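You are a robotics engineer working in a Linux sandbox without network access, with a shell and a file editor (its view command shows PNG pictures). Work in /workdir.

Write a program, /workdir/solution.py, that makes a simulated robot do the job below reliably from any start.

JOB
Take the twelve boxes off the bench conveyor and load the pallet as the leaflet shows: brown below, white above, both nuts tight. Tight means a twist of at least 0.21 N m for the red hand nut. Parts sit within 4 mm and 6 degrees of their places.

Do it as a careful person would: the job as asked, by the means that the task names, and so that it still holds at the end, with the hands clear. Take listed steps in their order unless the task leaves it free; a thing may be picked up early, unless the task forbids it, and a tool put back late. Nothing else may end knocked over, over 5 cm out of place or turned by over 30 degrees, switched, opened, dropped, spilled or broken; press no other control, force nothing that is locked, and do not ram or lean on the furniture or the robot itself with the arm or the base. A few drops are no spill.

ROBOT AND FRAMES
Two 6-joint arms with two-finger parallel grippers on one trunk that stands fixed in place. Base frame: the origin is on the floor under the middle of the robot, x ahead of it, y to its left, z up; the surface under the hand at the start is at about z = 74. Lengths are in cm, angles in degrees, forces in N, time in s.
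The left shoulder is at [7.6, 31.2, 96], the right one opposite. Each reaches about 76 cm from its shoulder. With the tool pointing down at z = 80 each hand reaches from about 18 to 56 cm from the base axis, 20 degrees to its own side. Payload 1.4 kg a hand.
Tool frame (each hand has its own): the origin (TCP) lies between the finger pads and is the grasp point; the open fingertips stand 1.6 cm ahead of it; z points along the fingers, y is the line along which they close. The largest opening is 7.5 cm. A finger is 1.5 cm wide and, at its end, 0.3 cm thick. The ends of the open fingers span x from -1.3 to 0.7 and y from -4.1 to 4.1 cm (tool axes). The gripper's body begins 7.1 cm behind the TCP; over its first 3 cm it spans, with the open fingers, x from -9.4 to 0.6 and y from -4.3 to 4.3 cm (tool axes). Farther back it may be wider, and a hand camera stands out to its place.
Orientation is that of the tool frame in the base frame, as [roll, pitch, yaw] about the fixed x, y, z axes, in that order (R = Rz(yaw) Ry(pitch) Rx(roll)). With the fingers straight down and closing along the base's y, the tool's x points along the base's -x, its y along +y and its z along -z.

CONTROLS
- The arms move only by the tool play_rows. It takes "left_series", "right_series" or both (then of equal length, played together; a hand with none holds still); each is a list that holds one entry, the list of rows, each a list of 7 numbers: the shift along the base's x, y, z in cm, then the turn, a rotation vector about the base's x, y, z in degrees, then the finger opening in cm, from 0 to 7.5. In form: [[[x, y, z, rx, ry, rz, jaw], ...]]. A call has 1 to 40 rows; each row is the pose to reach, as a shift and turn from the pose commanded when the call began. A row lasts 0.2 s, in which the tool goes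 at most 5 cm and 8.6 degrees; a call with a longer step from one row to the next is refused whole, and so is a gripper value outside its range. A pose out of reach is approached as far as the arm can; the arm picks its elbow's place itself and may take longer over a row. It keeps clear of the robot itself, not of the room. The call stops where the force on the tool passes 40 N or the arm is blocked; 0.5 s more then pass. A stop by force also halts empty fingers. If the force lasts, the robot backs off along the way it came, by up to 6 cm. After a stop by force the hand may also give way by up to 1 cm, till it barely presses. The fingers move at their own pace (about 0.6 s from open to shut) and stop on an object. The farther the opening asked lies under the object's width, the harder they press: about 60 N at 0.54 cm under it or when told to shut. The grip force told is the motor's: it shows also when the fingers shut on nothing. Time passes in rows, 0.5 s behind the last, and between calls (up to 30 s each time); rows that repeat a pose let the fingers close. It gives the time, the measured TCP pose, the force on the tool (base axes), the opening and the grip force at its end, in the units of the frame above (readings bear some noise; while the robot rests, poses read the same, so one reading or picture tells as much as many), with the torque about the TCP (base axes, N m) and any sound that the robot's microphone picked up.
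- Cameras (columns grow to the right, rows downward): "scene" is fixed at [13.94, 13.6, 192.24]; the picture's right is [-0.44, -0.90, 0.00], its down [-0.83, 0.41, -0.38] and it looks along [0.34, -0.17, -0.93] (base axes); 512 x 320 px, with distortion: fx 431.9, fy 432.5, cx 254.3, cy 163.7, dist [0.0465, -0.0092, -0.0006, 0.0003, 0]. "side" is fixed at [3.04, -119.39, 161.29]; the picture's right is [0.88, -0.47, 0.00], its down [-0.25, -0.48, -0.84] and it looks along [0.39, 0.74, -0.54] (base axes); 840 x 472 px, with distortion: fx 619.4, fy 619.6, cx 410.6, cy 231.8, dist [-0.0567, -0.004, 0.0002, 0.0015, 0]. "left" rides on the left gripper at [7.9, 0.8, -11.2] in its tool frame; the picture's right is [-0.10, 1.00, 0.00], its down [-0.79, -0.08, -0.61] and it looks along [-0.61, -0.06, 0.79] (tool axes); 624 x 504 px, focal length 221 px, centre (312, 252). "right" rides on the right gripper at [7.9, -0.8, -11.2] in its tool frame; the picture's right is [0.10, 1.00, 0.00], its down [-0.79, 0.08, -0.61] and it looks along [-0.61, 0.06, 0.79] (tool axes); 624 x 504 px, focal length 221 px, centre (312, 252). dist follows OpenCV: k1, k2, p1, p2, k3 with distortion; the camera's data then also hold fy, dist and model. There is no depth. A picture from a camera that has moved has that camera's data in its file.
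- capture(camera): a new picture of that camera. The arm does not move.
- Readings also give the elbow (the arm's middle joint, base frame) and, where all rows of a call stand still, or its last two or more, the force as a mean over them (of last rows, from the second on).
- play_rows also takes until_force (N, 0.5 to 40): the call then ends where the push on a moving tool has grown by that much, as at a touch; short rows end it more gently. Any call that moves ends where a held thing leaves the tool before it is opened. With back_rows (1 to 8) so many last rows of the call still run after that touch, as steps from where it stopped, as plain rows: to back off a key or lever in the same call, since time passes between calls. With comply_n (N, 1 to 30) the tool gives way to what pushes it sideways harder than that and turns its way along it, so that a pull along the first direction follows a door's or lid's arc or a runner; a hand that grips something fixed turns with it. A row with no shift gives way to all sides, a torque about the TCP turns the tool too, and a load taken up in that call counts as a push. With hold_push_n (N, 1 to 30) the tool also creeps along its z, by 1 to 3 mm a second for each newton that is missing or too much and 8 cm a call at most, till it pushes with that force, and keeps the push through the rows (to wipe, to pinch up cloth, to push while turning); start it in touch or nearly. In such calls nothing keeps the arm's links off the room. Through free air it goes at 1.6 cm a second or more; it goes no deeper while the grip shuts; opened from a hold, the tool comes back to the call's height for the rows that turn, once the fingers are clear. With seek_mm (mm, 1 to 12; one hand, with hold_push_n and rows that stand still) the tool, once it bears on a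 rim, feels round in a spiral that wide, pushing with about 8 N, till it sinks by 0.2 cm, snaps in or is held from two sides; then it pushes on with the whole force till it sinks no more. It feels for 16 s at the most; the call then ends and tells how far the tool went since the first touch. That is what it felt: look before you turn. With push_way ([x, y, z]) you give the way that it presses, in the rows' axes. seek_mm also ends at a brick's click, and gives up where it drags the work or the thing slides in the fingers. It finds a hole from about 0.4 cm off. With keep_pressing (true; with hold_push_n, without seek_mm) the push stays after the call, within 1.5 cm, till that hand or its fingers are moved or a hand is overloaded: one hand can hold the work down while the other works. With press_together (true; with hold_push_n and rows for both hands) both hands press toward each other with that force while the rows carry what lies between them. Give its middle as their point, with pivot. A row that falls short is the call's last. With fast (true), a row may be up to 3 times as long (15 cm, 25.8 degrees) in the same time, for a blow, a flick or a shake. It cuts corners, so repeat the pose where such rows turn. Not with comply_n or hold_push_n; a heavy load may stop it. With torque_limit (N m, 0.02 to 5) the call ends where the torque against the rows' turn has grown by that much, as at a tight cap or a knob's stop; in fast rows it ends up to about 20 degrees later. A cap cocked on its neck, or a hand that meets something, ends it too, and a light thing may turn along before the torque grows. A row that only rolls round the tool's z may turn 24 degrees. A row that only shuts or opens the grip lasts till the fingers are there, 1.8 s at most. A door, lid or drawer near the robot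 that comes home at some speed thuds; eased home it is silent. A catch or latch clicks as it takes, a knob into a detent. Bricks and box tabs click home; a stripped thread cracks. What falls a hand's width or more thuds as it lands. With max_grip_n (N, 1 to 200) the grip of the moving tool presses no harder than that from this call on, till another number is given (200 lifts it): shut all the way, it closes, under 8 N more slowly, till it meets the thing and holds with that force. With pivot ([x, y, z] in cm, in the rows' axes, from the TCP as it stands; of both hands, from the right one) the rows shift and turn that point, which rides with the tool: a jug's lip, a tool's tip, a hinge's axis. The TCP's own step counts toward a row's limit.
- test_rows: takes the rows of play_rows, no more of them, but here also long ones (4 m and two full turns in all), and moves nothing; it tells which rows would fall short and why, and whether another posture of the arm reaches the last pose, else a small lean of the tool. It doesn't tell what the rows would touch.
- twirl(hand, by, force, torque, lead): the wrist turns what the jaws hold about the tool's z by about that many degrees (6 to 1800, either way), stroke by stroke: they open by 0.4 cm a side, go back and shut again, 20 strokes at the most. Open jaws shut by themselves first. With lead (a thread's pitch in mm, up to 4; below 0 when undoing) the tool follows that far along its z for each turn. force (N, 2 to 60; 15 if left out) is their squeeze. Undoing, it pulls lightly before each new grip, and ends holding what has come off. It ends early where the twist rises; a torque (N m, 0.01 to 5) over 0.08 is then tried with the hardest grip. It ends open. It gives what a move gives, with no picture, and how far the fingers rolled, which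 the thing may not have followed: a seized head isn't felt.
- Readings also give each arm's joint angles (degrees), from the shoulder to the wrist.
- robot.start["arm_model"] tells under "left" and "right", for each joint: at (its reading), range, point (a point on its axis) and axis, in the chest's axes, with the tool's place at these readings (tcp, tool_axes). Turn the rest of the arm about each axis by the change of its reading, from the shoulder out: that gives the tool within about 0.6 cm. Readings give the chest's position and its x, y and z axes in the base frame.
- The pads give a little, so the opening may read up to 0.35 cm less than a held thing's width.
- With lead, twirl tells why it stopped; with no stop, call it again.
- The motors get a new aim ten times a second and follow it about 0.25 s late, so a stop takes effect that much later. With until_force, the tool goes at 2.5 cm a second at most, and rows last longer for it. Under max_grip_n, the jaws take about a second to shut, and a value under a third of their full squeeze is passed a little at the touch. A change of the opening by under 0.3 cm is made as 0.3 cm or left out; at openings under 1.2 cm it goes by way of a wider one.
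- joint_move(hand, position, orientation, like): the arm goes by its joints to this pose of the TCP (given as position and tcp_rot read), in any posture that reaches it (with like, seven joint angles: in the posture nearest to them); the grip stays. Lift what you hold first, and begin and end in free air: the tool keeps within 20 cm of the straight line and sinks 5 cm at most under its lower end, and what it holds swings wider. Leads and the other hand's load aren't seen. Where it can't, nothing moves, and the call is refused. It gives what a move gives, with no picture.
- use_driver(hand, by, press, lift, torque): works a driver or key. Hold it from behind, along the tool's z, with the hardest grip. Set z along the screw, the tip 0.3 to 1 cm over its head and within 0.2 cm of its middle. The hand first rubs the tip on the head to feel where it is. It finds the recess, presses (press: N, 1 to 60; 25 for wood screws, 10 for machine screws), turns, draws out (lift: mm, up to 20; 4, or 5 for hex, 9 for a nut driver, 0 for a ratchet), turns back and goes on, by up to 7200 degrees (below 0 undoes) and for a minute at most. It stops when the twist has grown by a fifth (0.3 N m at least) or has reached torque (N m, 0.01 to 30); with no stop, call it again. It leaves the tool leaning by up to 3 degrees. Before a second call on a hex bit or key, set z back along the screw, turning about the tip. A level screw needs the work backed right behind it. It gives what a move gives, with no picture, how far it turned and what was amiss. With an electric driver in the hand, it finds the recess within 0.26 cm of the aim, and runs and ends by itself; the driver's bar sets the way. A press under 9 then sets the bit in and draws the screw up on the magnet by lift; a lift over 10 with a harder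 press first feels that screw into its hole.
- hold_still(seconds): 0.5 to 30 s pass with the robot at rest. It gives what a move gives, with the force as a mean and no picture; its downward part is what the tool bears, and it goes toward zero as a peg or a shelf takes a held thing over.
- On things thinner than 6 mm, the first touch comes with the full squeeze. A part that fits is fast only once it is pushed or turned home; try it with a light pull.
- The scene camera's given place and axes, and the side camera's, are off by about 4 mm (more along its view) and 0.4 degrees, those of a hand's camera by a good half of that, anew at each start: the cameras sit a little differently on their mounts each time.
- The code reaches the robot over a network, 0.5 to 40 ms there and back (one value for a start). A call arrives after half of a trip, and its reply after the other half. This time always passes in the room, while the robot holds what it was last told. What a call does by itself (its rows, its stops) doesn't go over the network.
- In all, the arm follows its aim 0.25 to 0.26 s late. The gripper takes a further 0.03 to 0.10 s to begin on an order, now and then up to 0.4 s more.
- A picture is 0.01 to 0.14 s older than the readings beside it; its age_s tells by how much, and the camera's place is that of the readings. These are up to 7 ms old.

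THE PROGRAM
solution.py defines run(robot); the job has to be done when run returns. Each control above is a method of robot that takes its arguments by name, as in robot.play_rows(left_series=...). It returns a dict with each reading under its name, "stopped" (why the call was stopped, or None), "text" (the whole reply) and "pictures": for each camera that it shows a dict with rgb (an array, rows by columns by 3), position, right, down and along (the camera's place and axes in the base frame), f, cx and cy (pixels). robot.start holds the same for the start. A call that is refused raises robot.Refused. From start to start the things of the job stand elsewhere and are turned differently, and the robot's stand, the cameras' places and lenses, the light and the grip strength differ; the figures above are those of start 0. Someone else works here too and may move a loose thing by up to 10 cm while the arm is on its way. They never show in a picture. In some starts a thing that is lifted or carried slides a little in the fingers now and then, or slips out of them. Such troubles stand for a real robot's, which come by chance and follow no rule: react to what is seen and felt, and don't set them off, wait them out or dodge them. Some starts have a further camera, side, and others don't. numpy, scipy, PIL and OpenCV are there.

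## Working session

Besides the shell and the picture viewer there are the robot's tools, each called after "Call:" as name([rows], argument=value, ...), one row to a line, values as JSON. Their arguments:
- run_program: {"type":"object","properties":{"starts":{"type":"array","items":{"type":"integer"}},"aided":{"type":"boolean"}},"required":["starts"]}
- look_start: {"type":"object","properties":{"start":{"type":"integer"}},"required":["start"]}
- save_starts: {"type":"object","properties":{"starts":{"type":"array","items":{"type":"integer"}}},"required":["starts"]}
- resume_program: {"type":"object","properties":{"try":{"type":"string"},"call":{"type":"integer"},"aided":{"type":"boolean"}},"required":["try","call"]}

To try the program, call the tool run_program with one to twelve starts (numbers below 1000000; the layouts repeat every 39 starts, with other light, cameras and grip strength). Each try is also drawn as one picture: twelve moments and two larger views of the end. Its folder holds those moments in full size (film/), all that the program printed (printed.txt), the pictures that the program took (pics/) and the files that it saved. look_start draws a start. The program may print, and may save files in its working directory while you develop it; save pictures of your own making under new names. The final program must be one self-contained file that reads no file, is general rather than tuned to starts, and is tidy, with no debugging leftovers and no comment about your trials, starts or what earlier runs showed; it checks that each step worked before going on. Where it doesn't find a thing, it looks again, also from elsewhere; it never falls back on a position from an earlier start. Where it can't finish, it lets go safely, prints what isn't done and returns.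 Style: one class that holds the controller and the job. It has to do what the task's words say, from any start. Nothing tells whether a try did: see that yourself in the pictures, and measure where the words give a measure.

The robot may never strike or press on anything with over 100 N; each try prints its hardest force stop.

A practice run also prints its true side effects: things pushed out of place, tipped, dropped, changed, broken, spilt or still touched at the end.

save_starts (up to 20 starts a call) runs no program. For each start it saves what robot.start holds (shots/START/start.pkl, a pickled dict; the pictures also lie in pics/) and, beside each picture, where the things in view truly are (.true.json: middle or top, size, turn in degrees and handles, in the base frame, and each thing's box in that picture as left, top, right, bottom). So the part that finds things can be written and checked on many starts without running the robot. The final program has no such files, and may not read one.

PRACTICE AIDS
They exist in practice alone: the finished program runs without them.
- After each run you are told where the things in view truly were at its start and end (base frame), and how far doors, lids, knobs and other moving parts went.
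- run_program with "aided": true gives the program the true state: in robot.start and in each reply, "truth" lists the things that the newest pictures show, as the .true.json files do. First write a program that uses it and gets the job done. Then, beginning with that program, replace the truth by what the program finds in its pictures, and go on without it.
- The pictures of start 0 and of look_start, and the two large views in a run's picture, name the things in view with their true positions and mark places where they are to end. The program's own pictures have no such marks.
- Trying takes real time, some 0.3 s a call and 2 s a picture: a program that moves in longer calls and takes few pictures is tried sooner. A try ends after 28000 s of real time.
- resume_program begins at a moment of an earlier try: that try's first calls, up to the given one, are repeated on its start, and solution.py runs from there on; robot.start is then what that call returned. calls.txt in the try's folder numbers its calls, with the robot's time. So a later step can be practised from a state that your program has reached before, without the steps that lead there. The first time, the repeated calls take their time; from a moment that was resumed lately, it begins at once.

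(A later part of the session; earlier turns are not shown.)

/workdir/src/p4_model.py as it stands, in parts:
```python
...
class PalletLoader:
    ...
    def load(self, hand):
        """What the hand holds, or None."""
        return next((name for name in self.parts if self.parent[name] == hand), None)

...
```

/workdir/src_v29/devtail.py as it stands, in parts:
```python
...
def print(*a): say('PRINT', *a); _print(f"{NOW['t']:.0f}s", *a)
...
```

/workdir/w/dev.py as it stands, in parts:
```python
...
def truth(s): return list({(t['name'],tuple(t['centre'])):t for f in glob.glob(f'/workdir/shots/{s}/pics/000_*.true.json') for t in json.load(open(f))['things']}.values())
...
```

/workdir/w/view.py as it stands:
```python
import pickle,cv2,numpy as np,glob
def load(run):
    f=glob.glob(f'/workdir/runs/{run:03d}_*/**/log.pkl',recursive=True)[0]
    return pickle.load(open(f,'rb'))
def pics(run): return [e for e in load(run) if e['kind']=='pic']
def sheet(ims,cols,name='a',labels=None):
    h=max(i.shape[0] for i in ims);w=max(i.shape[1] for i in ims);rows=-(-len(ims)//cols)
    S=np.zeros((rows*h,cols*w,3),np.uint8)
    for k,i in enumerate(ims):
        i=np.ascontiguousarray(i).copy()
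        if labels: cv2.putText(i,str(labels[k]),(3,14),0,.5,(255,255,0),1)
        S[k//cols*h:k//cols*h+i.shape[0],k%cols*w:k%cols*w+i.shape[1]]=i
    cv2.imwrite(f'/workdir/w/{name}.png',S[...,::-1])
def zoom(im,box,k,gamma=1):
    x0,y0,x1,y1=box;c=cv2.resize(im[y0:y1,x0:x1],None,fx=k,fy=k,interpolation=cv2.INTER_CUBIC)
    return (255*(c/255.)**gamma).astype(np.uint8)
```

Call:
run_program(starts=[100,101,104,106,109,110,111,112,113,114,115,117])

```text
start 100: the program ran to its end; ended at 1409 s after 757 calls; force stops 0; side effects: none; picture: runs/032_start100/film.png
truly, at the start (base frame, cm): transit pallet middle [50.3, -10.2, 81.8], turned -86.0 degrees; brown coupon box middle [27.3, 27.9, 81.7], turned -90.0 degrees; white coupon box middle [32.9, 27.9, 81.7], turned -92.0 degrees; white coupon box middle [40.1, 28.1, 81.7], turned -89.0 degrees; brown coupon box middle [46.0, 27.6, 81.7], turned -90.0 degrees; white coupon box middle [53.2, 28.6, 81.7], turned -84.0 degrees; brown coupon box middle [59.3, 27.8, 81.7], turned -91.0 degrees; white coupon box middle [27.3, 16.0, 81.7], turned -89.0 degrees; brown coupon box middle [33.7, 16.2, 81.7], turned -89.0 degrees; brown coupon box middle [39.2, 16.0, 81.7], turned -87.0 degrees; white coupon box middle [46.5, 15.5, 81.7], turned -92.0 degrees; brown coupon box middle [52.1, 16.1, 81.7], turned -91.0 degrees; white coupon box middle [59.3, 16.2, 81.7], turned -91.0 degrees; layer plate middle [32.9, -43.0, 75.8], turned -87.0 degrees; corner post middle [29.0, 2.3, 80.2], turned -90.0 degrees; corner post middle [29.0, -2.9, 80.2], turned -90.0 degrees
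truly, at the end (base frame, cm): transit pallet middle [49.1, -10.6, 81.8], turned -88.0 degrees; brown coupon box middle [43.2, -4.8, 78.9], turned -88.0 degrees; white coupon box middle [43.2, -4.6, 84.7], turned -87.0 degrees; white coupon box middle [48.8, -4.5, 84.7], turned -87.0 degrees; brown coupon box middle [49.3, -16.7, 78.9], turned 92.0 degrees; white coupon box middle [54.3, -4.2, 84.7], turned 93.0 degrees; brown coupon box middle [43.8, -17.0, 78.9], turned -88.0 degrees; white coupon box middle [49.3, -16.7, 84.7], turned -87.0 degrees; brown coupon box middle [48.9, -4.4, 78.9], turned -88.0 degrees; brown coupon box middle [55.0, -16.7, 78.9], turned -88.0 degrees; white coupon box middle [55.0, -16.4, 84.7], turned -88.0 degrees; brown coupon box middle [54.5, -4.2, 78.9], turned -88.0 degrees; white coupon box middle [43.7, -17.1, 84.7], turned -87.0 degrees; layer plate middle [49.0, -10.6, 83.4], turned -88.0 degrees; corner post middle [55.2, 2.5, 81.9], turned -88.0 degrees; corner post middle [56.1, -23.3, 81.9], turned -178.0 degrees
Trouble: the right arm was stopped: stopped in row 11 (right hand): the held thing left the tool; the commanded pose is now the measured one
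nut 2 holds a twist of 0.62 N m
nut 1 holds a twist of 0.51 N m

start 101: the program ran to its end; ended at 1395 s after 780 calls; force stops 0; side effects: none; picture: runs/032_start101/film.png
truly, at the start (base frame, cm): transit pallet middle [53.3, -23.0, 81.8], turned -77.0 degrees; brown coupon box middle [32.7, 13.8, 81.7], turned -87.0 degrees; white coupon box middle [38.7, 13.0, 81.7], turned -89.0 degrees; white coupon box middle [44.3, 13.5, 81.7], turned -86.0 degrees; brown coupon box middle [50.2, 13.3, 81.7], turned -84.0 degrees; white coupon box middle [57.9, 13.1, 81.7], turned -89.0 degrees; brown coupon box middle [63.7, 13.2, 81.7], turned -95.0 degrees; white coupon box middle [32.4, 1.1, 81.7], turned -89.0 degrees; brown coupon box middle [38.7, 1.2, 81.7], turned -89.0 degrees; brown coupon box middle [45.9, 1.3, 81.7], turned -96.0 degrees; white coupon box middle [51.7, 1.5, 81.7], turned -90.0 degrees; brown coupon box middle [57.9, 1.2, 81.7], turned -90.0 degrees; white coupon box middle [64.1, 0.5, 81.7], turned -88.0 degrees; layer plate middle [37.1, -56.2, 75.8], turned -87.0 degrees; corner post middle [34.0, -12.7, 80.2], turned -90.0 degrees; corner post middle [34.0, -17.9, 80.2], turned -90.0 degrees
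truly, at the end (base frame, cm): transit pallet middle [52.6, -22.8, 81.8], turned -76.0 degrees; brown coupon box middle [54.1, -28.8, 78.9], turned 104.0 degrees; white coupon box middle [54.3, -28.6, 84.7], turned 105.0 degrees; white coupon box middle [51.1, -17.0, 84.7], turned -75.0 degrees; brown coupon box middle [51.0, -16.8, 78.9], turned -75.0 degrees; white coupon box middle [59.5, -27.2, 84.7], turned -75.0 degrees; brown coupon box middle [45.8, -18.3, 78.9], turned -75.0 degrees; white coupon box middle [56.4, -15.5, 84.7], turned 105.0 degrees; brown coupon box middle [59.7, -27.4, 78.9], turned 104.0 degrees; brown coupon box middle [56.6, -15.4, 78.9], turned 105.0 degrees; white coupon box middle [48.8, -30.2, 84.7], turned -75.0 degrees; brown coupon box middle [48.9, -30.2, 78.9], turned -76.0 degrees; white coupon box middle [45.8, -18.3, 84.7], turned -75.0 degrees; layer plate middle [52.6, -22.8, 83.4], turned -75.0 degrees; corner post middle [62.2, -33.7, 81.9], turned -166.0 degrees; corner post middle [55.8, -8.7, 81.9], turned -75.0 degrees
Trouble: the right arm was stopped: stopped in row 1 (right hand): the held thing left the tool; the commanded pose is now the measured one
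Trouble: brown box 5 cannot be placed as it is held
Trouble: the right arm was stopped: stopped in row 5 (right hand): the held thing left the tool; the commanded pose is now the measured one
nut 1 holds a twist of 0.46 N m
nut 2 holds a twist of 0.55 N m

start 104: the program ran to its end; ended at 1781 s after 907 calls; force stops 0; side effects: none; picture: runs/032_start104/film.png
truly, at the start (base frame, cm): transit pallet middle [61.5, -5.9, 81.8], turned -89.0 degrees; brown coupon box middle [38.0, 33.0, 81.7], turned -86.0 degrees; white coupon box middle [43.7, 33.0, 81.7], turned -89.0 degrees; white coupon box middle [50.1, 33.1, 81.7], turned -89.0 degrees; brown coupon box middle [56.5, 33.2, 81.7], turned -91.0 degrees; white coupon box middle [62.9, 33.1, 81.7], turned -89.0 degrees; brown coupon box middle [69.4, 33.1, 81.7], turned -89.0 degrees; white coupon box middle [37.3, 21.1, 81.7], turned -89.0 degrees; brown coupon box middle [44.1, 21.1, 81.7], turned -84.0 degrees; brown coupon box middle [50.0, 20.4, 81.7], turned -89.0 degrees; white coupon box middle [56.4, 21.1, 81.7], turned -102.0 degrees; brown coupon box middle [63.6, 21.0, 81.7], turned -88.0 degrees; white coupon box middle [69.3, 21.2, 81.7], turned -91.0 degrees; layer plate middle [41.6, -42.9, 75.8], turned -97.0 degrees; corner post middle [39.0, 7.3, 80.2], turned -90.0 degrees; corner post middle [39.0, 2.1, 80.2], turned -90.0 degrees
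truly, at the end (base frame, cm): transit pallet middle [61.4, -5.8, 81.8], turned -89.0 degrees; brown coupon box middle [67.0, 0.4, 78.9], turned -89.0 degrees; white coupon box middle [61.1, 0.3, 84.7], turned 90.0 degrees; white coupon box middle [61.3, -11.8, 84.7], turned 90.0 degrees; brown coupon box middle [61.5, -11.8, 78.9], turned -90.0 degrees; white coupon box middle [66.8, 0.3, 84.7], turned -89.0 degrees; brown coupon box middle [56.0, -11.9, 78.9], turned -90.0 degrees; white coupon box middle [66.8, -11.9, 84.7], turned -90.0 degrees; brown coupon box middle [67.0, -11.9, 78.9], turned -89.0 degrees; brown coupon box middle [61.2, 0.5, 78.9], turned -89.0 degrees; white coupon box middle [55.8, 0.2, 84.7], turned 91.0 degrees; brown coupon box middle [55.7, 0.3, 78.9], turned -89.0 degrees; white coupon box middle [55.9, -11.8, 84.7], turned -90.0 degrees; layer plate middle [61.3, -5.8, 83.4], turned -90.0 degrees; corner post middle [67.8, 7.2, 81.9], turned -90.0 degrees; corner post middle [68.2, -18.5, 81.9], turned -89.0 degrees
Trouble: the left arm was stopped: stopped in row 6 (left hand): the held thing left the tool; the commanded pose is now the measured one
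Trouble: white box 1 is not where it was
Trouble: white box 5 is not where it was
Trouble: the left arm was stopped: stopped in row 5 (left hand): the held thing left the tool; the commanded pose is now the measured one
Trouble: post 3 is not where it was
nut 1 holds a twist of 0.42 N m
nut 2 holds a twist of 0.53 N m
Trouble: the left arm was stopped: stopped in row 2 (left hand): the arm was blocked (hand on something outside); the commanded pose is now the measured one

start 106: the program ran to its end; ended at 1272 s after 673 calls; force stops 0; side effects: none; picture: runs/032_start106/film.png
truly, at the start (base frame, cm): transit pallet middle [47.5, -19.3, 81.8], turned -93.0 degrees; brown coupon box middle [27.2, 18.7, 81.7], turned -86.0 degrees; white coupon box middle [33.1, 18.8, 81.7], turned -86.0 degrees; white coupon box middle [38.8, 18.3, 81.7], turned -93.0 degrees; brown coupon box middle [45.0, 18.1, 81.7], turned -89.0 degrees; white coupon box middle [52.9, 18.1, 81.7], turned -89.0 degrees; brown coupon box middle [60.0, 18.6, 81.7], turned -94.0 degrees; white coupon box middle [27.3, 6.0, 81.7], turned -89.0 degrees; brown coupon box middle [34.0, 5.3, 81.7], turned -93.0 degrees; brown coupon box middle [40.1, 6.2, 81.7], turned -91.0 degrees; white coupon box middle [46.2, 5.9, 81.7], turned -96.0 degrees; brown coupon box middle [52.9, 6.2, 81.7], turned -90.0 degrees; white coupon box middle [59.0, 6.3, 81.7], turned -97.0 degrees; layer plate middle [31.4, -58.7, 75.8], turned -84.0 degrees; corner post middle [29.0, -7.7, 80.2], turned -90.0 degrees; corner post middle [29.0, -12.9, 80.2], turned -90.0 degrees
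truly, at the end (base frame, cm): transit pallet middle [47.5, -19.3, 81.8], turned -93.0 degrees; brown coupon box middle [42.1, -13.0, 78.9], turned -93.0 degrees; white coupon box middle [42.4, -13.0, 84.7], turned -93.0 degrees; white coupon box middle [47.2, -25.7, 84.7], turned -93.0 degrees; brown coupon box middle [47.3, -25.6, 78.9], turned -93.0 degrees; white coupon box middle [48.0, -13.2, 84.7], turned -93.0 degrees; brown coupon box middle [41.8, -25.3, 78.9], turned 87.0 degrees; white coupon box middle [52.8, -26.0, 84.7], turned -93.0 degrees; brown coupon box middle [53.5, -13.5, 78.9], turned -93.0 degrees; brown coupon box middle [52.8, -25.9, 78.9], turned -93.0 degrees; white coupon box middle [53.3, -13.7, 84.7], turned -93.0 degrees; brown coupon box middle [47.8, -13.3, 78.9], turned -93.0 degrees; white coupon box middle [41.7, -25.3, 84.7], turned -93.0 degrees; layer plate middle [47.5, -19.4, 83.4], turned -93.0 degrees; corner post middle [54.7, -6.7, 81.8], turned -93.0 degrees; corner post middle [41.6, -6.1, 81.9], turned -93.0 degrees
Trouble: brown box 5 is not where it was
Trouble: white box 6 is not where it was
nut 2 holds a twist of 0.52 N m
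nut 1 holds a twist of 0.49 N m

start 109: the program ran to its end; ended at 1143 s after 654 calls; force stops 0; side effects: none; picture: runs/032_start109/film.png
truly, at the start (base frame, cm): transit pallet middle [50.0, -19.4, 81.8], turned -100.0 degrees; brown coupon box middle [26.8, 18.0, 81.7], turned -89.0 degrees; white coupon box middle [34.1, 17.8, 81.7], turned -89.0 degrees; white coupon box middle [40.1, 18.1, 81.7], turned -89.0 degrees; brown coupon box middle [46.6, 17.8, 81.7], turned -78.0 degrees; white coupon box middle [52.9, 18.1, 81.7], turned -89.0 degrees; brown coupon box middle [59.9, 18.5, 81.7], turned -85.0 degrees; white coupon box middle [27.3, 6.0, 81.7], turned -89.0 degrees; brown coupon box middle [33.7, 6.2, 81.7], turned -89.0 degrees; brown coupon box middle [40.4, 5.2, 81.7], turned -92.0 degrees; white coupon box middle [46.5, 6.0, 81.7], turned -90.0 degrees; brown coupon box middle [53.7, 5.2, 81.7], turned -90.0 degrees; white coupon box middle [60.3, 6.5, 81.7], turned -95.0 degrees; layer plate middle [31.5, -51.1, 75.8], turned -87.0 degrees; corner post middle [29.0, -7.7, 80.2], turned -90.0 degrees; corner post middle [29.0, -12.9, 80.2], turned -90.0 degrees
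truly, at the end (base frame, cm): transit pallet middle [47.4, -19.9, 81.8], turned -102.0 degrees; brown coupon box middle [43.3, -12.7, 78.9], turned -102.0 degrees; white coupon box middle [51.7, -27.1, 84.7], turned -102.0 degrees; white coupon box middle [48.8, -14.1, 84.7], turned -102.0 degrees; brown coupon box middle [46.1, -26.0, 78.9], turned -102.0 degrees; white coupon box middle [43.2, -12.8, 84.7], turned -102.0 degrees; brown coupon box middle [40.6, -24.9, 78.9], turned 78.0 degrees; white coupon box middle [46.3, -26.0, 84.7], turned -102.0 degrees; brown coupon box middle [54.0, -15.2, 78.9], turned -102.0 degrees; brown coupon box middle [51.5, -27.2, 78.9], turned -102.0 degrees; white coupon box middle [54.4, -15.3, 84.7], turned -102.0 degrees; brown coupon box middle [48.7, -14.1, 78.9], turned -102.0 degrees; white coupon box middle [40.8, -24.8, 84.7], turned -102.0 degrees; layer plate middle [47.5, -19.9, 83.4], turned -102.0 degrees; corner post middle [56.5, -8.7, 81.9], turned 168.0 degrees; corner post middle [51.1, -34.0, 81.9], turned 78.0 degrees
nut 2 holds a twist of 0.54 N m
nut 1 holds a twist of 0.58 N m

start 110: the program ran to its end; ended at 1402 s after 734 calls; force stops 0; side effects: none; picture: runs/032_start110/film.png
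truly, at the start (base frame, cm): transit pallet middle [50.0, -13.7, 81.8], turned -81.0 degrees; brown coupon box middle [27.3, 22.9, 81.7], turned -90.0 degrees; white coupon box middle [33.7, 23.0, 81.7], turned -89.0 degrees; white coupon box middle [39.6, 23.0, 81.7], turned -95.0 degrees; brown coupon box middle [46.5, 23.2, 81.7], turned -91.0 degrees; white coupon box middle [52.6, 22.9, 81.7], turned -95.0 degrees; brown coupon box middle [59.9, 23.5, 81.7], turned -87.0 degrees; white coupon box middle [28.2, 11.2, 81.7], turned -88.0 degrees; brown coupon box middle [34.2, 11.1, 81.7], turned -89.0 degrees; brown coupon box middle [40.1, 11.2, 81.7], turned -91.0 degrees; white coupon box middle [46.5, 10.9, 81.7], turned -90.0 degrees; brown coupon box middle [52.9, 11.2, 81.7], turned -90.0 degrees; white coupon box middle [60.4, 11.3, 81.7], turned -91.0 degrees; layer plate middle [30.8, -49.1, 75.8], turned -93.0 degrees; corner post middle [29.0, -2.7, 80.2], turned -90.0 degrees; corner post middle [29.0, -7.9, 80.2], turned -90.0 degrees
truly, at the end (base frame, cm): transit pallet middle [48.6, -13.9, 81.8], turned -83.0 degrees; brown coupon box middle [43.8, -20.9, 78.9], turned -82.0 degrees; white coupon box middle [42.4, -8.7, 84.7], turned 97.0 degrees; white coupon box middle [49.5, -20.0, 84.7], turned -82.0 degrees; brown coupon box middle [47.9, -7.7, 78.9], turned -83.0 degrees; white coupon box middle [47.7, -7.8, 84.7], turned -82.0 degrees; brown coupon box middle [42.2, -8.5, 78.9], turned -83.0 degrees; white coupon box middle [53.3, -7.3, 84.7], turned -82.0 degrees; brown coupon box middle [49.5, -20.1, 78.9], turned -83.0 degrees; brown coupon box middle [54.8, -19.4, 78.9], turned -83.0 degrees; white coupon box middle [55.1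, -19.3, 84.7], turned -83.0 degrees; brown coupon box middle [53.2, -7.1, 78.9], turned -83.0 degrees; white coupon box middle [43.9, -20.7, 84.7], turned -83.0 degrees; layer plate middle [48.6, -14.0, 83.4], turned -82.0 degrees; corner post middle [53.5, -0.3, 81.9], turned -82.0 degrees; corner post middle [56.8, -25.9, 81.9], turned 97.0 degrees
Trouble: the right arm was stopped: stopped in row 6 (right hand): the held thing left the tool; the commanded pose is now the measured one
Trouble: the left arm was stopped: stopped in row 5 (left hand): the held thing left the tool; the commanded pose is now the measured one
Trouble: the left arm was stopped: stopped in row 5 (left hand): the held thing left the tool; the commanded pose is now the measured one
nut 1 holds a twist of 0.49 N m
nut 2 holds a twist of 0.55 N m

start 111: the program ran to its end; ended at 1222 s after 721 calls; force stops 0; side effects: none; picture: runs/032_start111/film.png
truly, at the start (base frame, cm): transit pallet middle [56.2, -25.0, 81.8], turned -84.0 degrees; brown coupon box middle [32.3, 12.9, 81.7], turned -90.0 degrees; white coupon box middle [40.0, 13.0, 81.7], turned -89.0 degrees; white coupon box middle [45.1, 13.1, 81.7], turned -89.0 degrees; brown coupon box middle [50.8, 12.9, 81.7], turned -96.0 degrees; white coupon box middle [56.5, 13.4, 81.7], turned -90.0 degrees; brown coupon box middle [64.3, 12.8, 81.7], turned -91.0 degrees; white coupon box middle [32.3, 1.0, 81.7], turned -89.0 degrees; brown coupon box middle [39.1, 0.1, 81.7], turned -89.0 degrees; brown coupon box middle [45.6, 0.8, 81.7], turned -96.0 degrees; white coupon box middle [51.5, 0.9, 81.7], turned -90.0 degrees; brown coupon box middle [58.8, 1.4, 81.7], turned -88.0 degrees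; white coupon box middle [64.3, 1.2, 81.7], turned -91.0 degrees; layer plate middle [38.0, -56.5, 75.8], turned -90.0 degrees; corner post middle [34.0, -12.7, 80.2], turned -90.0 degrees; corner post middle [34.0, -17.9, 80.2], turned -90.0 degrees
truly, at the end (base frame, cm): transit pallet middle [56.4, -24.7, 81.8], turned -73.0 degrees; brown coupon box middle [54.6, -19.0, 78.9], turned -73.0 degrees; white coupon box middle [54.5, -19.0, 84.7], turned -73.0 degrees; white coupon box middle [58.2, -30.5, 84.7], turned 107.0 degrees; brown coupon box middle [49.1, -20.4, 78.9], turned -73.0 degrees; white coupon box middle [49.3, -20.6, 84.7], turned -73.0 degrees; brown coupon box middle [52.9, -32.2, 78.9], turned -73.0 degrees; white coupon box middle [63.3, -28.9, 84.7], turned -73.0 degrees; brown coupon box middle [60.1, -17.2, 78.9], turned -73.0 degrees; brown coupon box middle [63.6, -29.0, 78.9], turned -73.0 degrees; white coupon box middle [59.9, -17.4, 84.7], turned -73.0 degrees; brown coupon box middle [58.3, -30.7, 78.9], turned -73.0 degrees; white coupon box middle [52.7, -32.3, 84.7], turned -73.0 degrees; layer plate middle [56.3, -24.8, 83.4], turned -73.0 degrees; corner post middle [58.9, -10.4, 81.9], turned -73.0 degrees; corner post middle [66.5, -35.1, 81.9], turned -73.0 degrees
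nut 1 holds a twist of 0.47 N m
nut 2 holds a twist of 0.62 N m

start 112: the program ran to its end; ended at 1441 s after 808 calls; force stops 0; side effects: none; picture: runs/032_start112/film.png
truly, at the start (base frame, cm): transit pallet middle [55.1, -15.1, 81.8], turned -97.0 degrees; brown coupon box middle [32.5, 22.8, 81.7], turned -85.0 degrees; white coupon box middle [38.7, 23.0, 81.7], turned -89.0 degrees; white coupon box middle [45.1, 23.1, 81.7], turned -89.0 degrees; brown coupon box middle [50.9, 23.4, 81.7], turned -91.0 degrees; white coupon box middle [57.9, 23.1, 81.7], turned -89.0 degrees; brown coupon box middle [64.3, 22.8, 81.7], turned -91.0 degrees; white coupon box middle [32.3, 11.0, 81.7], turned -89.0 degrees; brown coupon box middle [37.9, 10.5, 81.7], turned -86.0 degrees; brown coupon box middle [45.4, 10.3, 81.7], turned -88.0 degrees; white coupon box middle [51.5, 11.0, 81.7], turned -90.0 degrees; brown coupon box middle [57.5, 10.5, 81.7], turned -86.0 degrees; white coupon box middle [64.3, 11.2, 81.7], turned -91.0 degrees; layer plate middle [35.1, -45.1, 75.8], turned -90.0 degrees; corner post middle [34.0, -2.7, 80.2], turned -90.0 degrees; corner post middle [34.0, -7.9, 80.2], turned -90.0 degrees
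truly, at the end (base frame, cm): transit pallet middle [53.9, -15.4, 81.8], turned -97.0 degrees; brown coupon box middle [54.5, -9.2, 78.9], turned -97.0 degrees; white coupon box middle [54.5, -9.5, 84.7], turned -97.0 degrees; white coupon box middle [49.1, -8.6, 84.7], turned -97.0 degrees; brown coupon box middle [53.2, -21.6, 78.9], turned 83.0 degrees; white coupon box middle [60.1, -10.2, 84.7], turned 83.0 degrees; brown coupon box middle [47.8, -20.7, 78.9], turned 83.0 degrees; white coupon box middle [58.6, -22.4, 84.7], turned -97.0 degrees; brown coupon box middle [60.2, -10.1, 78.9], turned -97.0 degrees; brown coupon box middle [58.5, -22.3, 78.9], turned -97.0 degrees; white coupon box middle [53.1, -21.5, 84.7], turned -97.0 degrees; brown coupon box middle [49.2, -8.5, 78.9], turned -97.0 degrees; white coupon box middle [47.5, -20.9, 84.7], turned 83.0 degrees; layer plate middle [53.8, -15.4, 83.4], turned -97.0 degrees; corner post middle [62.1, -3.4, 81.9], turned 173.0 degrees; corner post middle [49.0, -1.7, 81.8], turned -97.0 degrees
Trouble: nut 1 is not where it was
nut 2 holds a twist of 0.61 N m
nut 1 holds a twist of 0.52 N m

start 113: the program ran to its end; ended at 1390 s after 796 calls; force stops 0; side effects: none; picture: runs/032_start113/film.png
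truly, at the start (base frame, cm): transit pallet middle [55.0, -19.4, 81.8], turned -91.0 degrees; brown coupon box middle [32.9, 18.3, 81.7], turned -87.0 degrees; white coupon box middle [38.7, 18.0, 81.7], turned -89.0 degrees; white coupon box middle [45.6, 18.3, 81.7], turned -85.0 degrees; brown coupon box middle [51.5, 18.2, 81.7], turned -91.0 degrees; white coupon box middle [57.9, 18.1, 81.7], turned -89.0 degrees; brown coupon box middle [64.3, 17.8, 81.7], turned -91.0 degrees; white coupon box middle [32.4, 6.0, 81.7], turned -95.0 degrees; brown coupon box middle [38.7, 6.2, 81.7], turned -89.0 degrees; brown coupon box middle [45.0, 5.1, 81.7], turned -88.0 degrees; white coupon box middle [51.1, 5.9, 81.7], turned -92.0 degrees; brown coupon box middle [57.9, 6.2, 81.7], turned -90.0 degrees; white coupon box middle [65.4, 6.1, 81.7], turned -92.0 degrees; layer plate middle [36.5, -48.7, 75.8], turned -91.0 degrees; corner post middle [34.0, -7.7, 80.2], turned -90.0 degrees; corner post middle [34.0, -12.9, 80.2], turned -90.0 degrees
truly, at the end (base frame, cm): transit pallet middle [54.8, -18.9, 81.8], turned -92.0 degrees; brown coupon box middle [54.6, -25.0, 78.9], turned -92.0 degrees; white coupon box middle [55.1, -12.8, 84.7], turned -92.0 degrees; white coupon box middle [49.6, -12.6, 84.7], turned -92.0 degrees; brown coupon box middle [49.3, -12.7, 78.9], turned -92.0 degrees; white coupon box middle [60.7, -13.0, 84.7], turned 88.0 degrees; brown coupon box middle [49.1, -25.0, 78.9], turned 88.0 degrees; white coupon box middle [60.3, -25.3, 84.7], turned -92.0 degrees; brown coupon box middle [60.5, -13.1, 78.9], turned -92.0 degrees; brown coupon box middle [60.0, -25.4, 78.9], turned -92.0 degrees; white coupon box middle [54.7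, -25.1, 84.7], turned -91.0 degrees; brown coupon box middle [55.0, -12.9, 78.9], turned -91.0 degrees; white coupon box middle [49.1, -24.8, 84.7], turned -91.0 degrees; layer plate middle [54.9, -18.9, 83.4], turned -92.0 degrees; corner post middle [61.9, -6.3, 81.8], turned -92.0 degrees; corner post middle [48.7, -5.8, 81.9], turned -92.0 degrees
Trouble: a pose is out of the right arm's reach
nut 2 holds a twist of 0.50 N m
nut 1 holds a twist of 0.49 N m

start 114: the program ran to its end; ended at 1452 s after 541 calls; force stops 0; side effects: none; picture: runs/032_start114/film.png
truly, at the start (base frame, cm): transit pallet middle [42.9, -23.5, 81.8], turned -81.0 degrees; brown coupon box middle [22.3, 12.9, 81.7], turned -90.0 degrees; white coupon box middle [28.7, 13.0, 81.7], turned -89.0 degrees; white coupon box middle [34.4, 13.4, 81.7], turned -91.0 degrees; brown coupon box middle [42.0, 13.7, 81.7], turned -91.0 degrees; white coupon box middle [47.9, 13.1, 81.7], turned -89.0 degrees; brown coupon box middle [54.4, 13.2, 81.7], turned -88.0 degrees; white coupon box middle [23.4, 1.2, 81.7], turned -90.0 degrees; brown coupon box middle [28.7, 1.2, 81.7], turned -89.0 degrees; brown coupon box middle [34.0, 1.3, 81.7], turned -90.0 degrees; white coupon box middle [41.1, 0.8, 81.7], turned -91.0 degrees; brown coupon box middle [46.8, 1.1, 81.7], turned -92.0 degrees; white coupon box middle [54.3, 0.9, 81.7], turned -90.0 degrees; layer plate middle [25.3, -52.8, 75.8], turned -91.0 degrees; corner post middle [24.0, -12.7, 80.2], turned -90.0 degrees; corner post middle [24.0, -17.9, 80.2], turned -90.0 degrees
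truly, at the end (base frame, cm): transit pallet middle [42.9, -23.5, 81.8], turned -81.0 degrees; brown coupon box middle [36.5, -18.4, 78.9], turned -81.0 degrees; white coupon box middle [42.1, -17.4, 84.7], turned -81.0 degrees; white coupon box middle [43.9, -29.5, 84.7], turned 98.0 degrees; brown coupon box middle [42.1, -17.4, 78.9], turned -82.0 degrees; white coupon box middle [47.6, -16.4, 84.7], turned -81.0 degrees; brown coupon box middle [38.2, -30.3, 78.9], turned 99.0 degrees; white coupon box middle [36.5, -18.2, 84.7], turned -82.0 degrees; brown coupon box middle [43.8, -29.6, 78.9], turned 98.0 degrees; brown coupon box middle [47.6, -16.7, 78.9], turned -81.0 degrees; white coupon box middle [49.4, -28.5, 84.7], turned 98.0 degrees; brown coupon box middle [49.4, -28.8, 78.9], turned -81.0 degrees; white coupon box middle [38.2, -30.3, 84.7], turned 98.0 degrees; layer plate middle [42.9, -23.4, 83.4], turned -81.0 degrees; corner post middle [51.4, -35.3, 81.9], turned 98.0 degrees; corner post middle [47.5, -9.8, 81.9], turned -82.0 degrees
Trouble: brown box 1 is not where it was
Trouble: the right arm was stopped: stopped in row 4 (right hand): the held thing left the tool; the commanded pose is now the measured one
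Trouble: nut 2 is not where it was
Trouble: no arm can bring nut 2 to its place
Trouble: no arm can bring nut 2 to its place
Trouble: no arm can bring nut 2 to its place
Trouble: no arm can bring nut 2 to its place
Trouble: no arm can bring nut 2 to its place
Trouble: no arm can bring nut 2 to its place
Trouble: no arm can bring nut 2 to its place
Trouble: no arm can bring nut 2 to its place
Trouble: no arm can bring nut 2 to its place
Trouble: no arm can bring nut 2 to its place
Trouble: no arm can bring nut 2 to its place
Not done: put the nuts on; tighten the first nut; tighten the second nut; put the pallet back; clear the hands

start 115: the program ran to its end; ended at 1498 s after 817 calls; force stops 0; side effects: none; picture: runs/032_start115/film.png
truly, at the start (base frame, cm): transit pallet middle [52.0, -11.3, 81.8], turned -87.0 degrees; brown coupon box middle [32.6, 22.9, 81.7], turned -84.0 degrees; white coupon box middle [38.7, 23.0, 81.7], turned -89.0 degrees; white coupon box middle [45.1, 23.1, 81.7], turned -89.0 degrees; brown coupon box middle [51.7, 22.8, 81.7], turned -87.0 degrees; white coupon box middle [57.9, 23.1, 81.7], turned -89.0 degrees; brown coupon box middle [64.3, 22.8, 81.7], turned -91.0 degrees; white coupon box middle [32.3, 11.0, 81.7], turned -89.0 degrees; brown coupon box middle [38.7, 11.2, 81.7], turned -89.0 degrees; brown coupon box middle [44.9, 11.6, 81.7], turned -89.0 degrees; white coupon box middle [50.8, 11.0, 81.7], turned -95.0 degrees; brown coupon box middle [58.8, 11.3, 81.7], turned -88.0 degrees; white coupon box middle [64.3, 11.2, 81.7], turned -91.0 degrees; layer plate middle [36.0, -46.3, 75.8], turned -87.0 degrees; corner post middle [34.0, -2.7, 80.2], turned -90.0 degrees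; corner post middle [34.0, -7.9, 80.2], turned -90.0 degrees
truly, at the end (base frame, cm): transit pallet middle [49.6, -11.9, 81.8], turned -94.0 degrees; brown coupon box middle [49.3, -18.2, 78.9], turned -94.0 degrees; white coupon box middle [49.2, -17.9, 84.7], turned -94.0 degrees; white coupon box middle [44.5, -5.5, 84.7], turned -94.0 degrees; brown coupon box middle [50.2, -5.9, 78.9], turned -94.0 degrees; white coupon box middle [55.8, -6.3, 84.7], turned 86.0 degrees; brown coupon box middle [43.6, -17.8, 78.9], turned 86.0 degrees; white coupon box middle [55.0, -18.5, 84.7], turned -94.0 degrees; brown coupon box middle [55.7, -6.1, 78.9], turned -94.0 degrees; brown coupon box middle [54.7, -18.5, 78.9], turned -94.0 degrees; white coupon box middle [50.2, -5.8, 84.7], turned -94.0 degrees; brown coupon box middle [44.5, -5.4, 78.9], turned -94.0 degrees; white coupon box middle [43.8, -17.7, 84.7], turned -94.0 degrees; layer plate middle [49.7, -11.9, 83.4], turned -94.0 degrees; corner post middle [57.1, 0.5, 81.8], turned -4.0 degrees; corner post middle [43.9, 1.4, 81.9], turned -94.0 degrees
Trouble: the left arm was stopped: stopped in row 4 (left hand): the held thing left the tool; the commanded pose is now the measured one
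nut 2 holds a twist of 0.45 N m
nut 1 holds a twist of 0.43 N m

start 117: the program ran to its end; ended at 2012 s after 876 calls; force stops 0; side effects: none; picture: runs/032_start117/film.png
truly, at the start (base frame, cm): transit pallet middle [58.9, -7.2, 81.8], turned -77.0 degrees; brown coupon box middle [38.3, 27.6, 81.7], turned -92.0 degrees; white coupon box middle [43.7, 28.0, 81.7], turned -89.0 degrees; white coupon box middle [50.1, 28.1, 81.7], turned -89.0 degrees; brown coupon box middle [56.5, 28.2, 81.7], turned -91.0 degrees; white coupon box middle [62.9, 28.6, 81.7], turned -90.0 degrees; brown coupon box middle [69.1, 28.9, 81.7], turned -90.0 degrees; white coupon box middle [38.5, 15.7, 81.7], turned 88.0 degrees; brown coupon box middle [43.7, 16.2, 81.7], turned -89.0 degrees; brown coupon box middle [50.0, 15.7, 81.7], turned -90.0 degrees; white coupon box middle [56.5, 16.0, 81.7], turned -90.0 degrees; brown coupon box middle [62.8, 16.8, 81.7], turned -92.0 degrees; white coupon box middle [69.3, 16.2, 81.7], turned -91.0 degrees; layer plate middle [41.2, -44.4, 75.8], turned -93.0 degrees; corner post middle [39.0, 2.3, 80.2], turned -90.0 degrees; corner post middle [39.0, -2.9, 80.2], turned -90.0 degrees
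truly, at the end (base frame, cm): transit pallet middle [56.0, -7.0, 81.8], turned -78.0 degrees; brown coupon box middle [54.6, -1.0, 78.9], turned 102.0 degrees; white coupon box middle [54.7, -1.2, 84.7], turned -78.0 degrees; white coupon box middle [57.4, -13.2, 84.7], turned 102.0 degrees; brown coupon box middle [57.4, -13.1, 78.9], turned 102.0 degrees; white coupon box middle [60.2, -0.1, 84.7], turned 102.0 degrees; brown coupon box middle [51.9, -14.1, 78.9], turned -78.0 degrees; white coupon box middle [62.6, -11.9, 84.7], turned 102.0 degrees; brown coupon box middle [62.8, -11.9, 78.9], turned -78.0 degrees; brown coupon box middle [60.1, 0.2, 78.9], turned 102.0 degrees; white coupon box middle [49.2, -2.3, 84.7], turned -78.0 degrees; brown coupon box middle [49.3, -2.2, 78.9], turned -78.0 degrees; white coupon box middle [51.7, -14.2, 84.7], turned -79.0 degrees; layer plate middle [56.0, -7.1, 83.4], turned -78.0 degrees; corner post middle [59.8, 7.0, 81.8], turned -78.0 degrees; corner post middle [46.9, 4.3, 81.9], turned -168.0 degrees
Trouble: the left arm was stopped: stopped in row 7 (left hand): the held thing left the tool; the commanded pose is now the measured one
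Trouble: brown box 4 is not where it was
Trouble: brown box 6 is not where it was
Trouble: white box 5 cannot be placed as it is held
nut 1 holds a twist of 0.46 N m
nut 2 holds a twist of 0.53 N m
```

View /workdir/runs/032_start114/film.png

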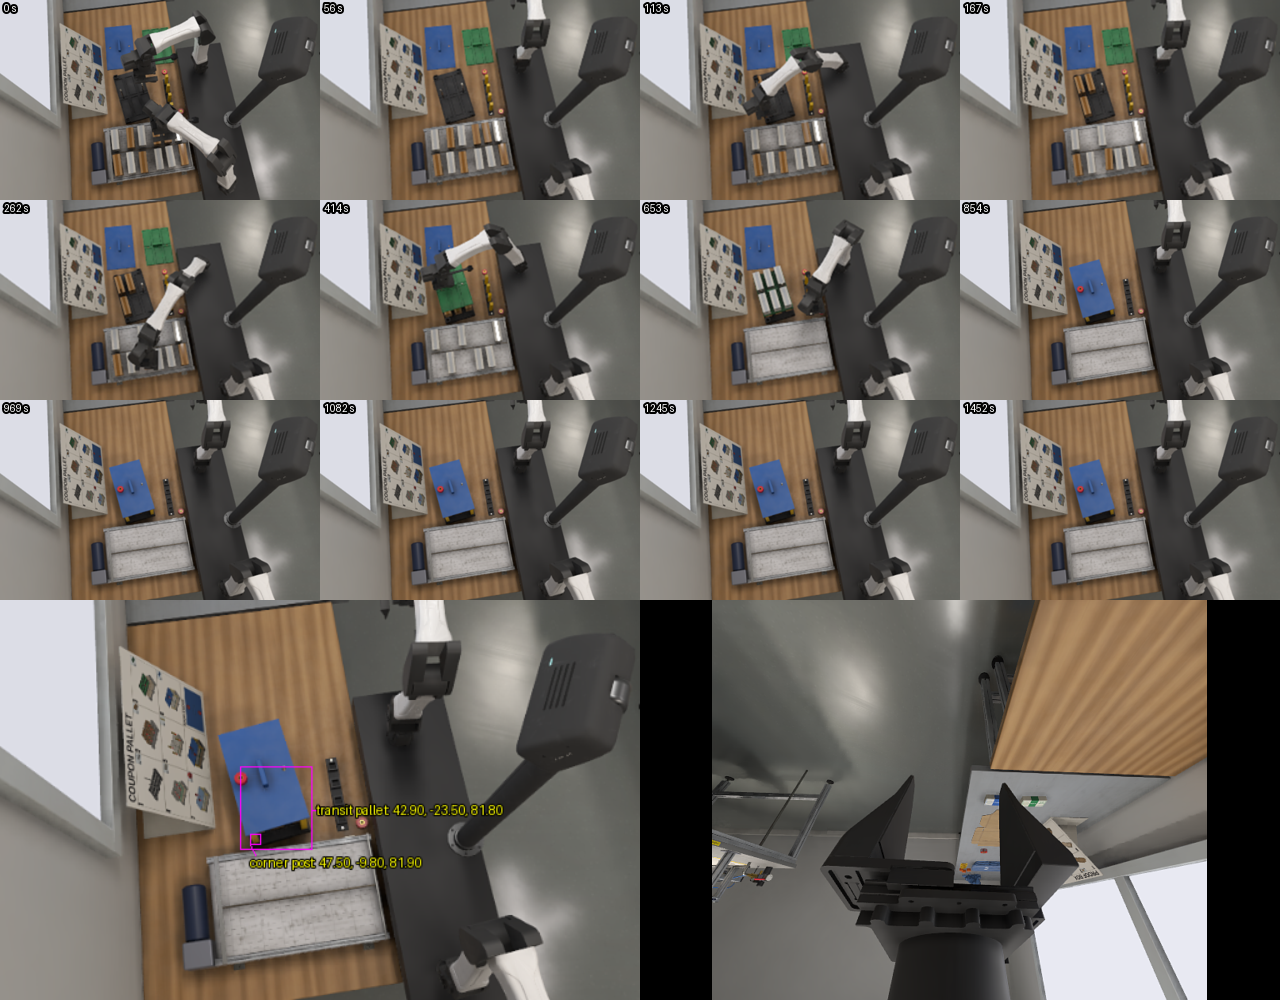

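```bash
cd /workdir; cp solution.py solution_v32.py; ls runs/032_start114 runs/032_start114/film; ls runs/032_start114/pics | wc -l; ls runs/032_start114/pics | grep png | tail -60 | tr '\n' ' '
```

```text
runs/032_start114:
calls.txt
film
film.png
pics
printed.txt
solution.py

runs/032_start114/film:
00_0s.png
01_56s.png
02_113s.png
03_167s.png
04_262s.png
05_414s.png
06_653s.png
07_854s.png
08_969s.png
09_1082s.png
10_1245s.png
11_1452s.png
294
367_right.png 369_right.png 376_right.png 378_right.png 382_right.png 386_right.png 394_right.png 396_right.png 400_right.png 402_right.png 410_right.png 412_right.png 414_right.png 419_right.png 421_right.png 429_right.png 431_right.png 434_right.png 438_right.png 440_right.png 447_right.png 449_right.png 457_scene.png 459_right.png 463_left.png 468_scene.png 470_right.png 474_left.png 479_right.png 483_scene.png 485_right.png 489_left.png 493_right.png 498_scene.png 500_right.png 504_left.png 508_scene.png 510_right.png 514_left.png 516_left.png 520_scene.png 522_right.png 526_left.png 530_scene.png 532_right.png 536_left.png 540_right.png 545_scene.png 547_right.png 551_left.png 555_scene.png 557_right.png 561_left.png 565_scene.png 567_right.png 571_left.png 575_right.png 579_scene.png 581_right.png 585_left.png 
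```

```bash
cd /workdir/w; cat dry.py; cat t63.py | head -30; ls ../shots | tr '\n' ' '; python - <<'E'
from dev import *
for s in range(39):
    try: print(s,[t['centre'][:2] for t in truth(s) if 'nut' in t['name']],end='; ')
    except Exception as e: print(s,e)
sheet([cv2.imread(f'../runs/032_start114/pics/{n}.png')[:340,:,::-1].copy() for n in ('459_right','463_left','479_right','516_left')],2)
E
```

```text
# plan the whole job for layouts without the robot
from dev import *
W=pickle.load(open('/workdir/w/worlds.pkl','rb'));st0=pickle.load(open('/workdir/shots/0/start.pkl','rb'))
class Stop(Exception): pass
class Dry(PalletLoader):
    def carry_out(L,m):
        if np.isinf(m.cost): raise RuntimeError('inf')
        L.out.append(f"{m.name[0]}{m.name[-1]}{'' if m.seat.parent else '~'}{m.hand[0].upper()}{m.cost:.0f}");L.put(m.name,L.world(m.seat.parent)@m.seat.local,.1,m.seat.parent);L.moves.append(m)
    def examine(L,*a): pass
    def come_over(L,*a): raise Stop
    def haul(L,holds,costs,width,motion):
        try: super().haul(holds,costs,width,motion)
        except Stop: L.local['pallet']=moved(L.local['pallet'],motion)
def world(s):
    L=Dry(Still(st0));L.out=[];L.moves=[]
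    def say(*a):
        if a[0]=='HAUL': L.out.append(f"H{a[1][0].upper()}{a[2][0]:.0f}:{a[4]:.0f}")
        if a[0]=='STROKE': L.out.append(f"S{a[2][0].upper()}{a[3]:.0f}/{(a[4]-1)*7.5:.0f}/t{np.degrees(np.arccos(-a[5][2])):.0f}")
    S.say=say
    for n in sorted(W[s],key=lambda n:n!='rack'): L.put(n,W[s][n][0],.1,W[s][n][1])
    L.home=L.world('pallet');return L
def go(L,steps):
    for st in steps:
        try: st[1](*st[2:])
        except Stop: pass
        except RuntimeError as e: L.out.append('FAIL '+str(e));break
if __name__=='__main__':
    for s in map(int,sys.argv[1:]):
        L=world(s);t=time.time();go(L,L.steps()[1:-1]);print(s,*L.out,f'({time.time()-t:.0f}s)',flush=True)
# replay the survey of runs with the present code; compare with truth after a rigid fit
from dev import *
S.say=lambda *a:print('   ',*[np.round(x,2) if isinstance(x,float) else x for x in a])
def sync(L,e):
    M=restore(e);L.robot=M.robot
    for h in SIDE:
        if norm(L.joints[h]-M.joints[h])>.5:
            slot=L.slot[h,'play'];L.error[h,'play']=.8*L.error[h,'play'];L.covariance[slot]*=.8;L.covariance[:,slot]*=.8;L.doubt((h,'play'),(0.09,0.05,0.05,0.15,0.15,0.15))
        L.joints[h],L.opening[h]=M.joints[h],M.opening[h];L.local[h]=forward(h,L.posture(h))
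def resid(L,tr):
    A=[];B=[]
    for n in BOXES+['pallet','plate','post 1']:
        if n in L.parts:
            c=[t['centre'] for t in tr if n.split()[0] in t['name']];m=L.middle(n)+(0,0,dict(pallet=6.75,plate=1.6).get(n,0))
            if c: A.append(m);B.append(min(c,key=lambda c:norm(c-m)))
    A,B=np.array(A),np.array(B);a,b=A[:,:2]-A[:,:2].mean(0),B[:,:2]-B[:,:2].mean(0);a=a@[1,1j];b=b@[1,1j];r=(b*a.conj()).sum();e=np.abs(a*r/abs(r)-b)
    return f"n{len(A)} xy {e.mean():.2f}/{e.max():.2f} z {np.abs(A-B)[:,2].mean():.2f}/{np.abs(A-B)[:,2].max():.2f} off {(A-B).mean(0)[:2]}"
if __name__=='__main__':
  for d in sys.argv[1:]:
    sh=shots(d);L=restore(sh[0]);L.discover(L.snap('scene'),['rack']);sync(L,sh[1]);L.discover(L.snap('scene'),MOVABLE[:17]);a=resid(L,sh[1]['truth']);o=[]
    for e in sh[2:6]: sync(L,e);o.append(L.look(e['cam']).verdict.overall)
    print(d[4:],a,'|',np.array(o),resid(L,sh[1]['truth']),'| old',resid(restore(sh[6]),sh[1]['truth'])[4:28],L.world('rack')[:2,2]*57)
0 1 10 11 12 13 14 15 16 17 18 19 2 20 21 22 23 24 25 26 27 28 29 3 30 31 32 33 34 35 36 37 38 4 5 6 7 8 9 0 []; 1 []; 2 []; 3 []; 4 []; 5 []; 6 []; 7 []; 8 []; 9 []; 10 []; 11 []; 12 []; 13 []; 14 []; 15 []; 16 []; 17 []; 18 []; 19 []; 20 []; 21 []; 22 []; 23 []; 24 []; 25 []; 26 []; 27 []; 28 []; 29 []; 30 []; 31 []; 32 []; 33 []; 34 []; 35 []; 36 []; 37 []; 38 []; 
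```

View /workdir/w/a.png

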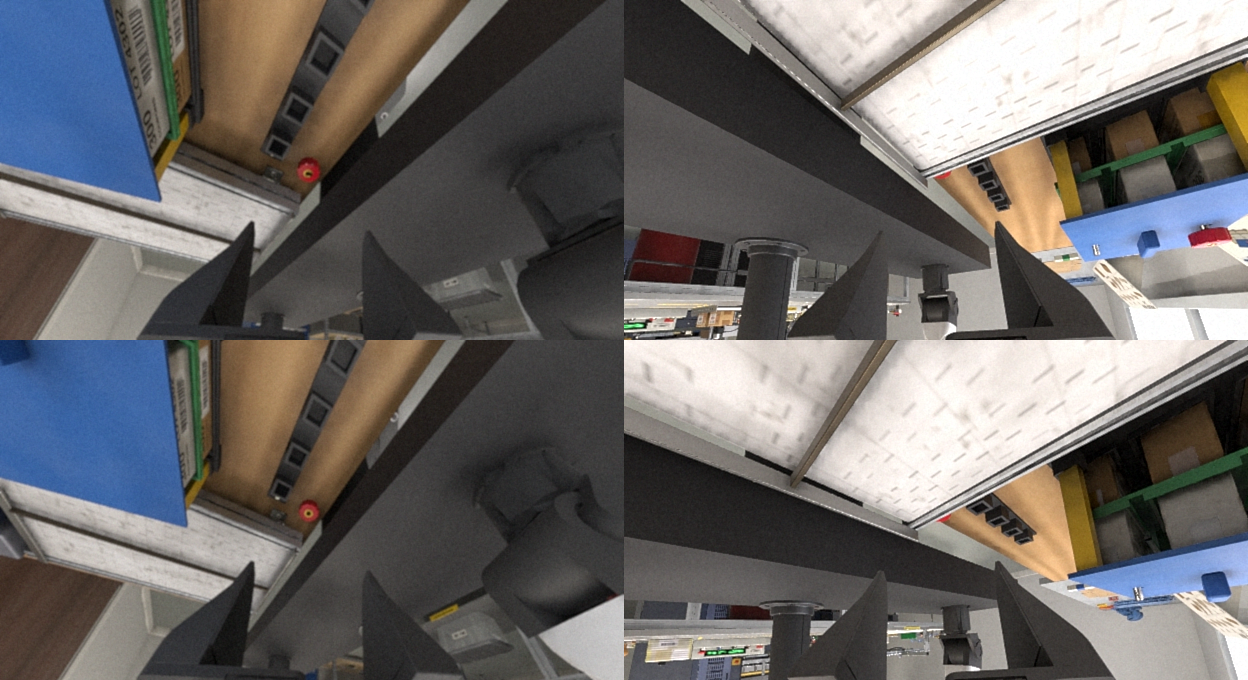

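```bash
cd /workdir/w; export OMP_NUM_THREADS=1 OPENBLAS_NUM_THREADS=1; python - <<'E'
import pickle,numpy as np
W=pickle.load(open('worlds.pkl','rb'))
for s in W: print(s,[W[s][n][0][:2,3].round(0).tolist() for n in ('nut 1','nut 2') if n in W[s]],end='; ')
E
echo; (timeout 560 python dry.py 36 $(seq 0 18) > /tmp/a.txt 2>&1 & timeout 560 python dry.py $(seq 19 35) 37 38 > /tmp/b.txt 2>&1; wait); cat /tmp/a.txt /tmp/b.txt | python -c "
import sys,re
for l in sys.stdin:
    w=l.split();print(w[0],*[x for x in w[1:] if not re.fullmatch(r'[bwpl].[LR]\d',x)])"
```

```text
0 [[34.0, -2.0], [42.0, -26.0]]; 1 [[36.0, -23.0], [34.0, -13.0]]; 2 [[47.0, -19.0], [42.0, -32.0]]; 3 [[36.0, -24.0], [42.0, -26.0]]; 4 [[30.0, -32.0], [22.0, -32.0]]; 5 [[34.0, -3.0], [32.0, -32.0]]; 6 [[31.0, -12.0], [24.0, -22.0]]; 7 [[36.0, -25.0], [42.0, -32.0]]; 8 [[34.0, 4.0], [32.0, -26.0]]; 9 [[24.0, -16.0], [32.0, -36.0]]; 10 [[31.0, -26.0], [40.0, -3.0]]; 11 [[34.0, -16.0], [37.0, -22.0]]; 12 [[38.0, -7.0], [37.0, -26.0]]; 13 [[45.0, -10.0], [42.0, -32.0]]; 14 [[45.0, -9.0], [43.0, -16.0]]; 15 [[28.0, -5.0], [42.0, -2.0]]; 16 [[34.0, -32.0], [37.0, -36.0]]; 17 [[41.0, -7.0], [28.0, -2.0]]; 18 [[29.0, -32.0], [32.0, -36.0]]; 19 [[47.0, -16.0], [42.0, -36.0]]; 20 [[30.0, -4.0], [27.0, -26.0]]; 21 [[33.0, -12.0], [33.0, -17.0]]; 22 [[36.0, 1.0], [23.0, 1.0]]; 23 [[28.0, -21.0], [37.0, -42.0]]; 24 [[25.0, -10.0], [32.0, -36.0]]; 25 [[35.0, -2.0], [24.0, -4.0]]; 26 [[47.0, -6.0], [49.0, -21.0]]; 27 [[28.0, -21.0], [27.0, -26.0]]; 28 [[33.0, -13.0], [32.0, -36.0]]; 29 [[34.0, -26.0], [37.0, -32.0]]; 30 [[41.0, -15.0], [37.0, -42.0]]; 31 [[29.0, -32.0], [32.0, -36.0]]; 32 [[29.0, -26.0], [32.0, -32.0]]; 33 [[41.0, -12.0], [37.0, -42.0]]; 34 [[40.0, -4.0], [37.0, -32.0]]; 35 [[34.0, -32.0], [37.0, -36.0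]]; 36 [[19.0, -11.0], [27.0, -42.0]]; 37 [[39.0, -12.0], [37.0, -32.0]]; 38 [[44.0, -29.0], [44.0, -38.0]]; 
36 b1~L22 n2R5 FAIL no arm can bring nut 1 to its place (40s)
0 HR-9:3 b5L11 b2L19 w5~L4 b6L23 w3~L9 b3~L46 b3R16 w1L14 w6L24 p4R14 n1R4 n2R4 SR17/90/t28 SR7/180/t4 HR8:9 (40s)
1 b6R10 b1L19 b3~L25 w6R15 p1R14 p2R10 n2R4 n1R5 SR10/135/t12 SR7/180/t0 (28s)
2 n1~R12 n2~R12 HR-9:2 b4R21 b1L10 b2~L21 b6L21 w3~L8 b3~L36 w3~L18 w2R18 w6~L42 p3R15 p2R14 n2R6 n1R5 SR15/90/t24 SR7/180/t4 HR8:13 (47s)
3 HR-4:2 HR-2:3 b1L12 b2L21 w3~L8 w5~L8 b6L23 b3L43 w6L31 p4R14 ldR11 n1R7 n2R5 SR7/180/t4 SR17/90/t28 HR8:10 (43s)
4 b6R11 b2R16 w6R16 w4L11 n2R3 n1R4 SR9/180/t8 SR7/180/t0 (24s)
5 b6R14 b1~L19 w4R11 p2R13 n2R5 n1R6 SR13/135/t24 SR7/180/t0 (32s)
6 b5R11 b1L15 peR20 w2L18 n2R4 n1R3 SR15/135/t32 SR7/180/t4 (25s)
7 n2~R11 HR-8:3 b4R21 b1L14 b2~L22 b6L18 w3~L11 b3~L35 w3~L19 w5L10 w1R13 w6~L42 p2R18 p1R14 ldR12 n1R5 n2R5 SR15/90/t24 SR7/180/t4 HR8:10 (41s)
8 n1~R10 HR-4:2 b1~L20 b3L10 w4L10 w6L10 p2R13 n2R5 n1R5 SR11/135/t16 SR7/180/t0 HR5:13 (39s)
9 b6R11 b1~L18 b3L14 w6L11 n1R5 n2R5 SR8/180/t8 SR7/180/t0 (36s)
10 n2~R13 HR-6:2 b1R19 b6L18 b3~L33 w2R16 w6L25 p4R13 n1R5 n2R5 SR12/135/t20 SR7/180/t0 HR6:12 (30s)
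11 n2~R14 HR-8:3 b2L10 b6L15 w3~L5 b3L24 w4R14 w1L10 w6L16 n1R6 n2R5 SR17/90/t32 SR8/180/t4 HL8:13 (32s)
12 n1~R12 n2~R10 HR-6:2 b1L11 w3~L7 b3~L29 w1L11 w6L17 p4R13 n1R6 n2R5 SR15/90/t24 SR7/180/t4 HR7:13 (49s)
13 n1~R10 n2~R11 HR-9:3 b4R21 b2~L22 b6L23 w3~L8 b3~L36 w3L16 w1R13 w6L32 p4R14 ldR12 n1R6 n2R5 SR16/90/t24 SR7/180/t4 HR8:10 (44s)
Traceback (most recent call last):
File "/workdir/w/dry.py", line 5, in <module>
class Dry(PalletLoader):
^^^^^^^^^^^^
NameError: name 'PalletLoader' is not defined
```

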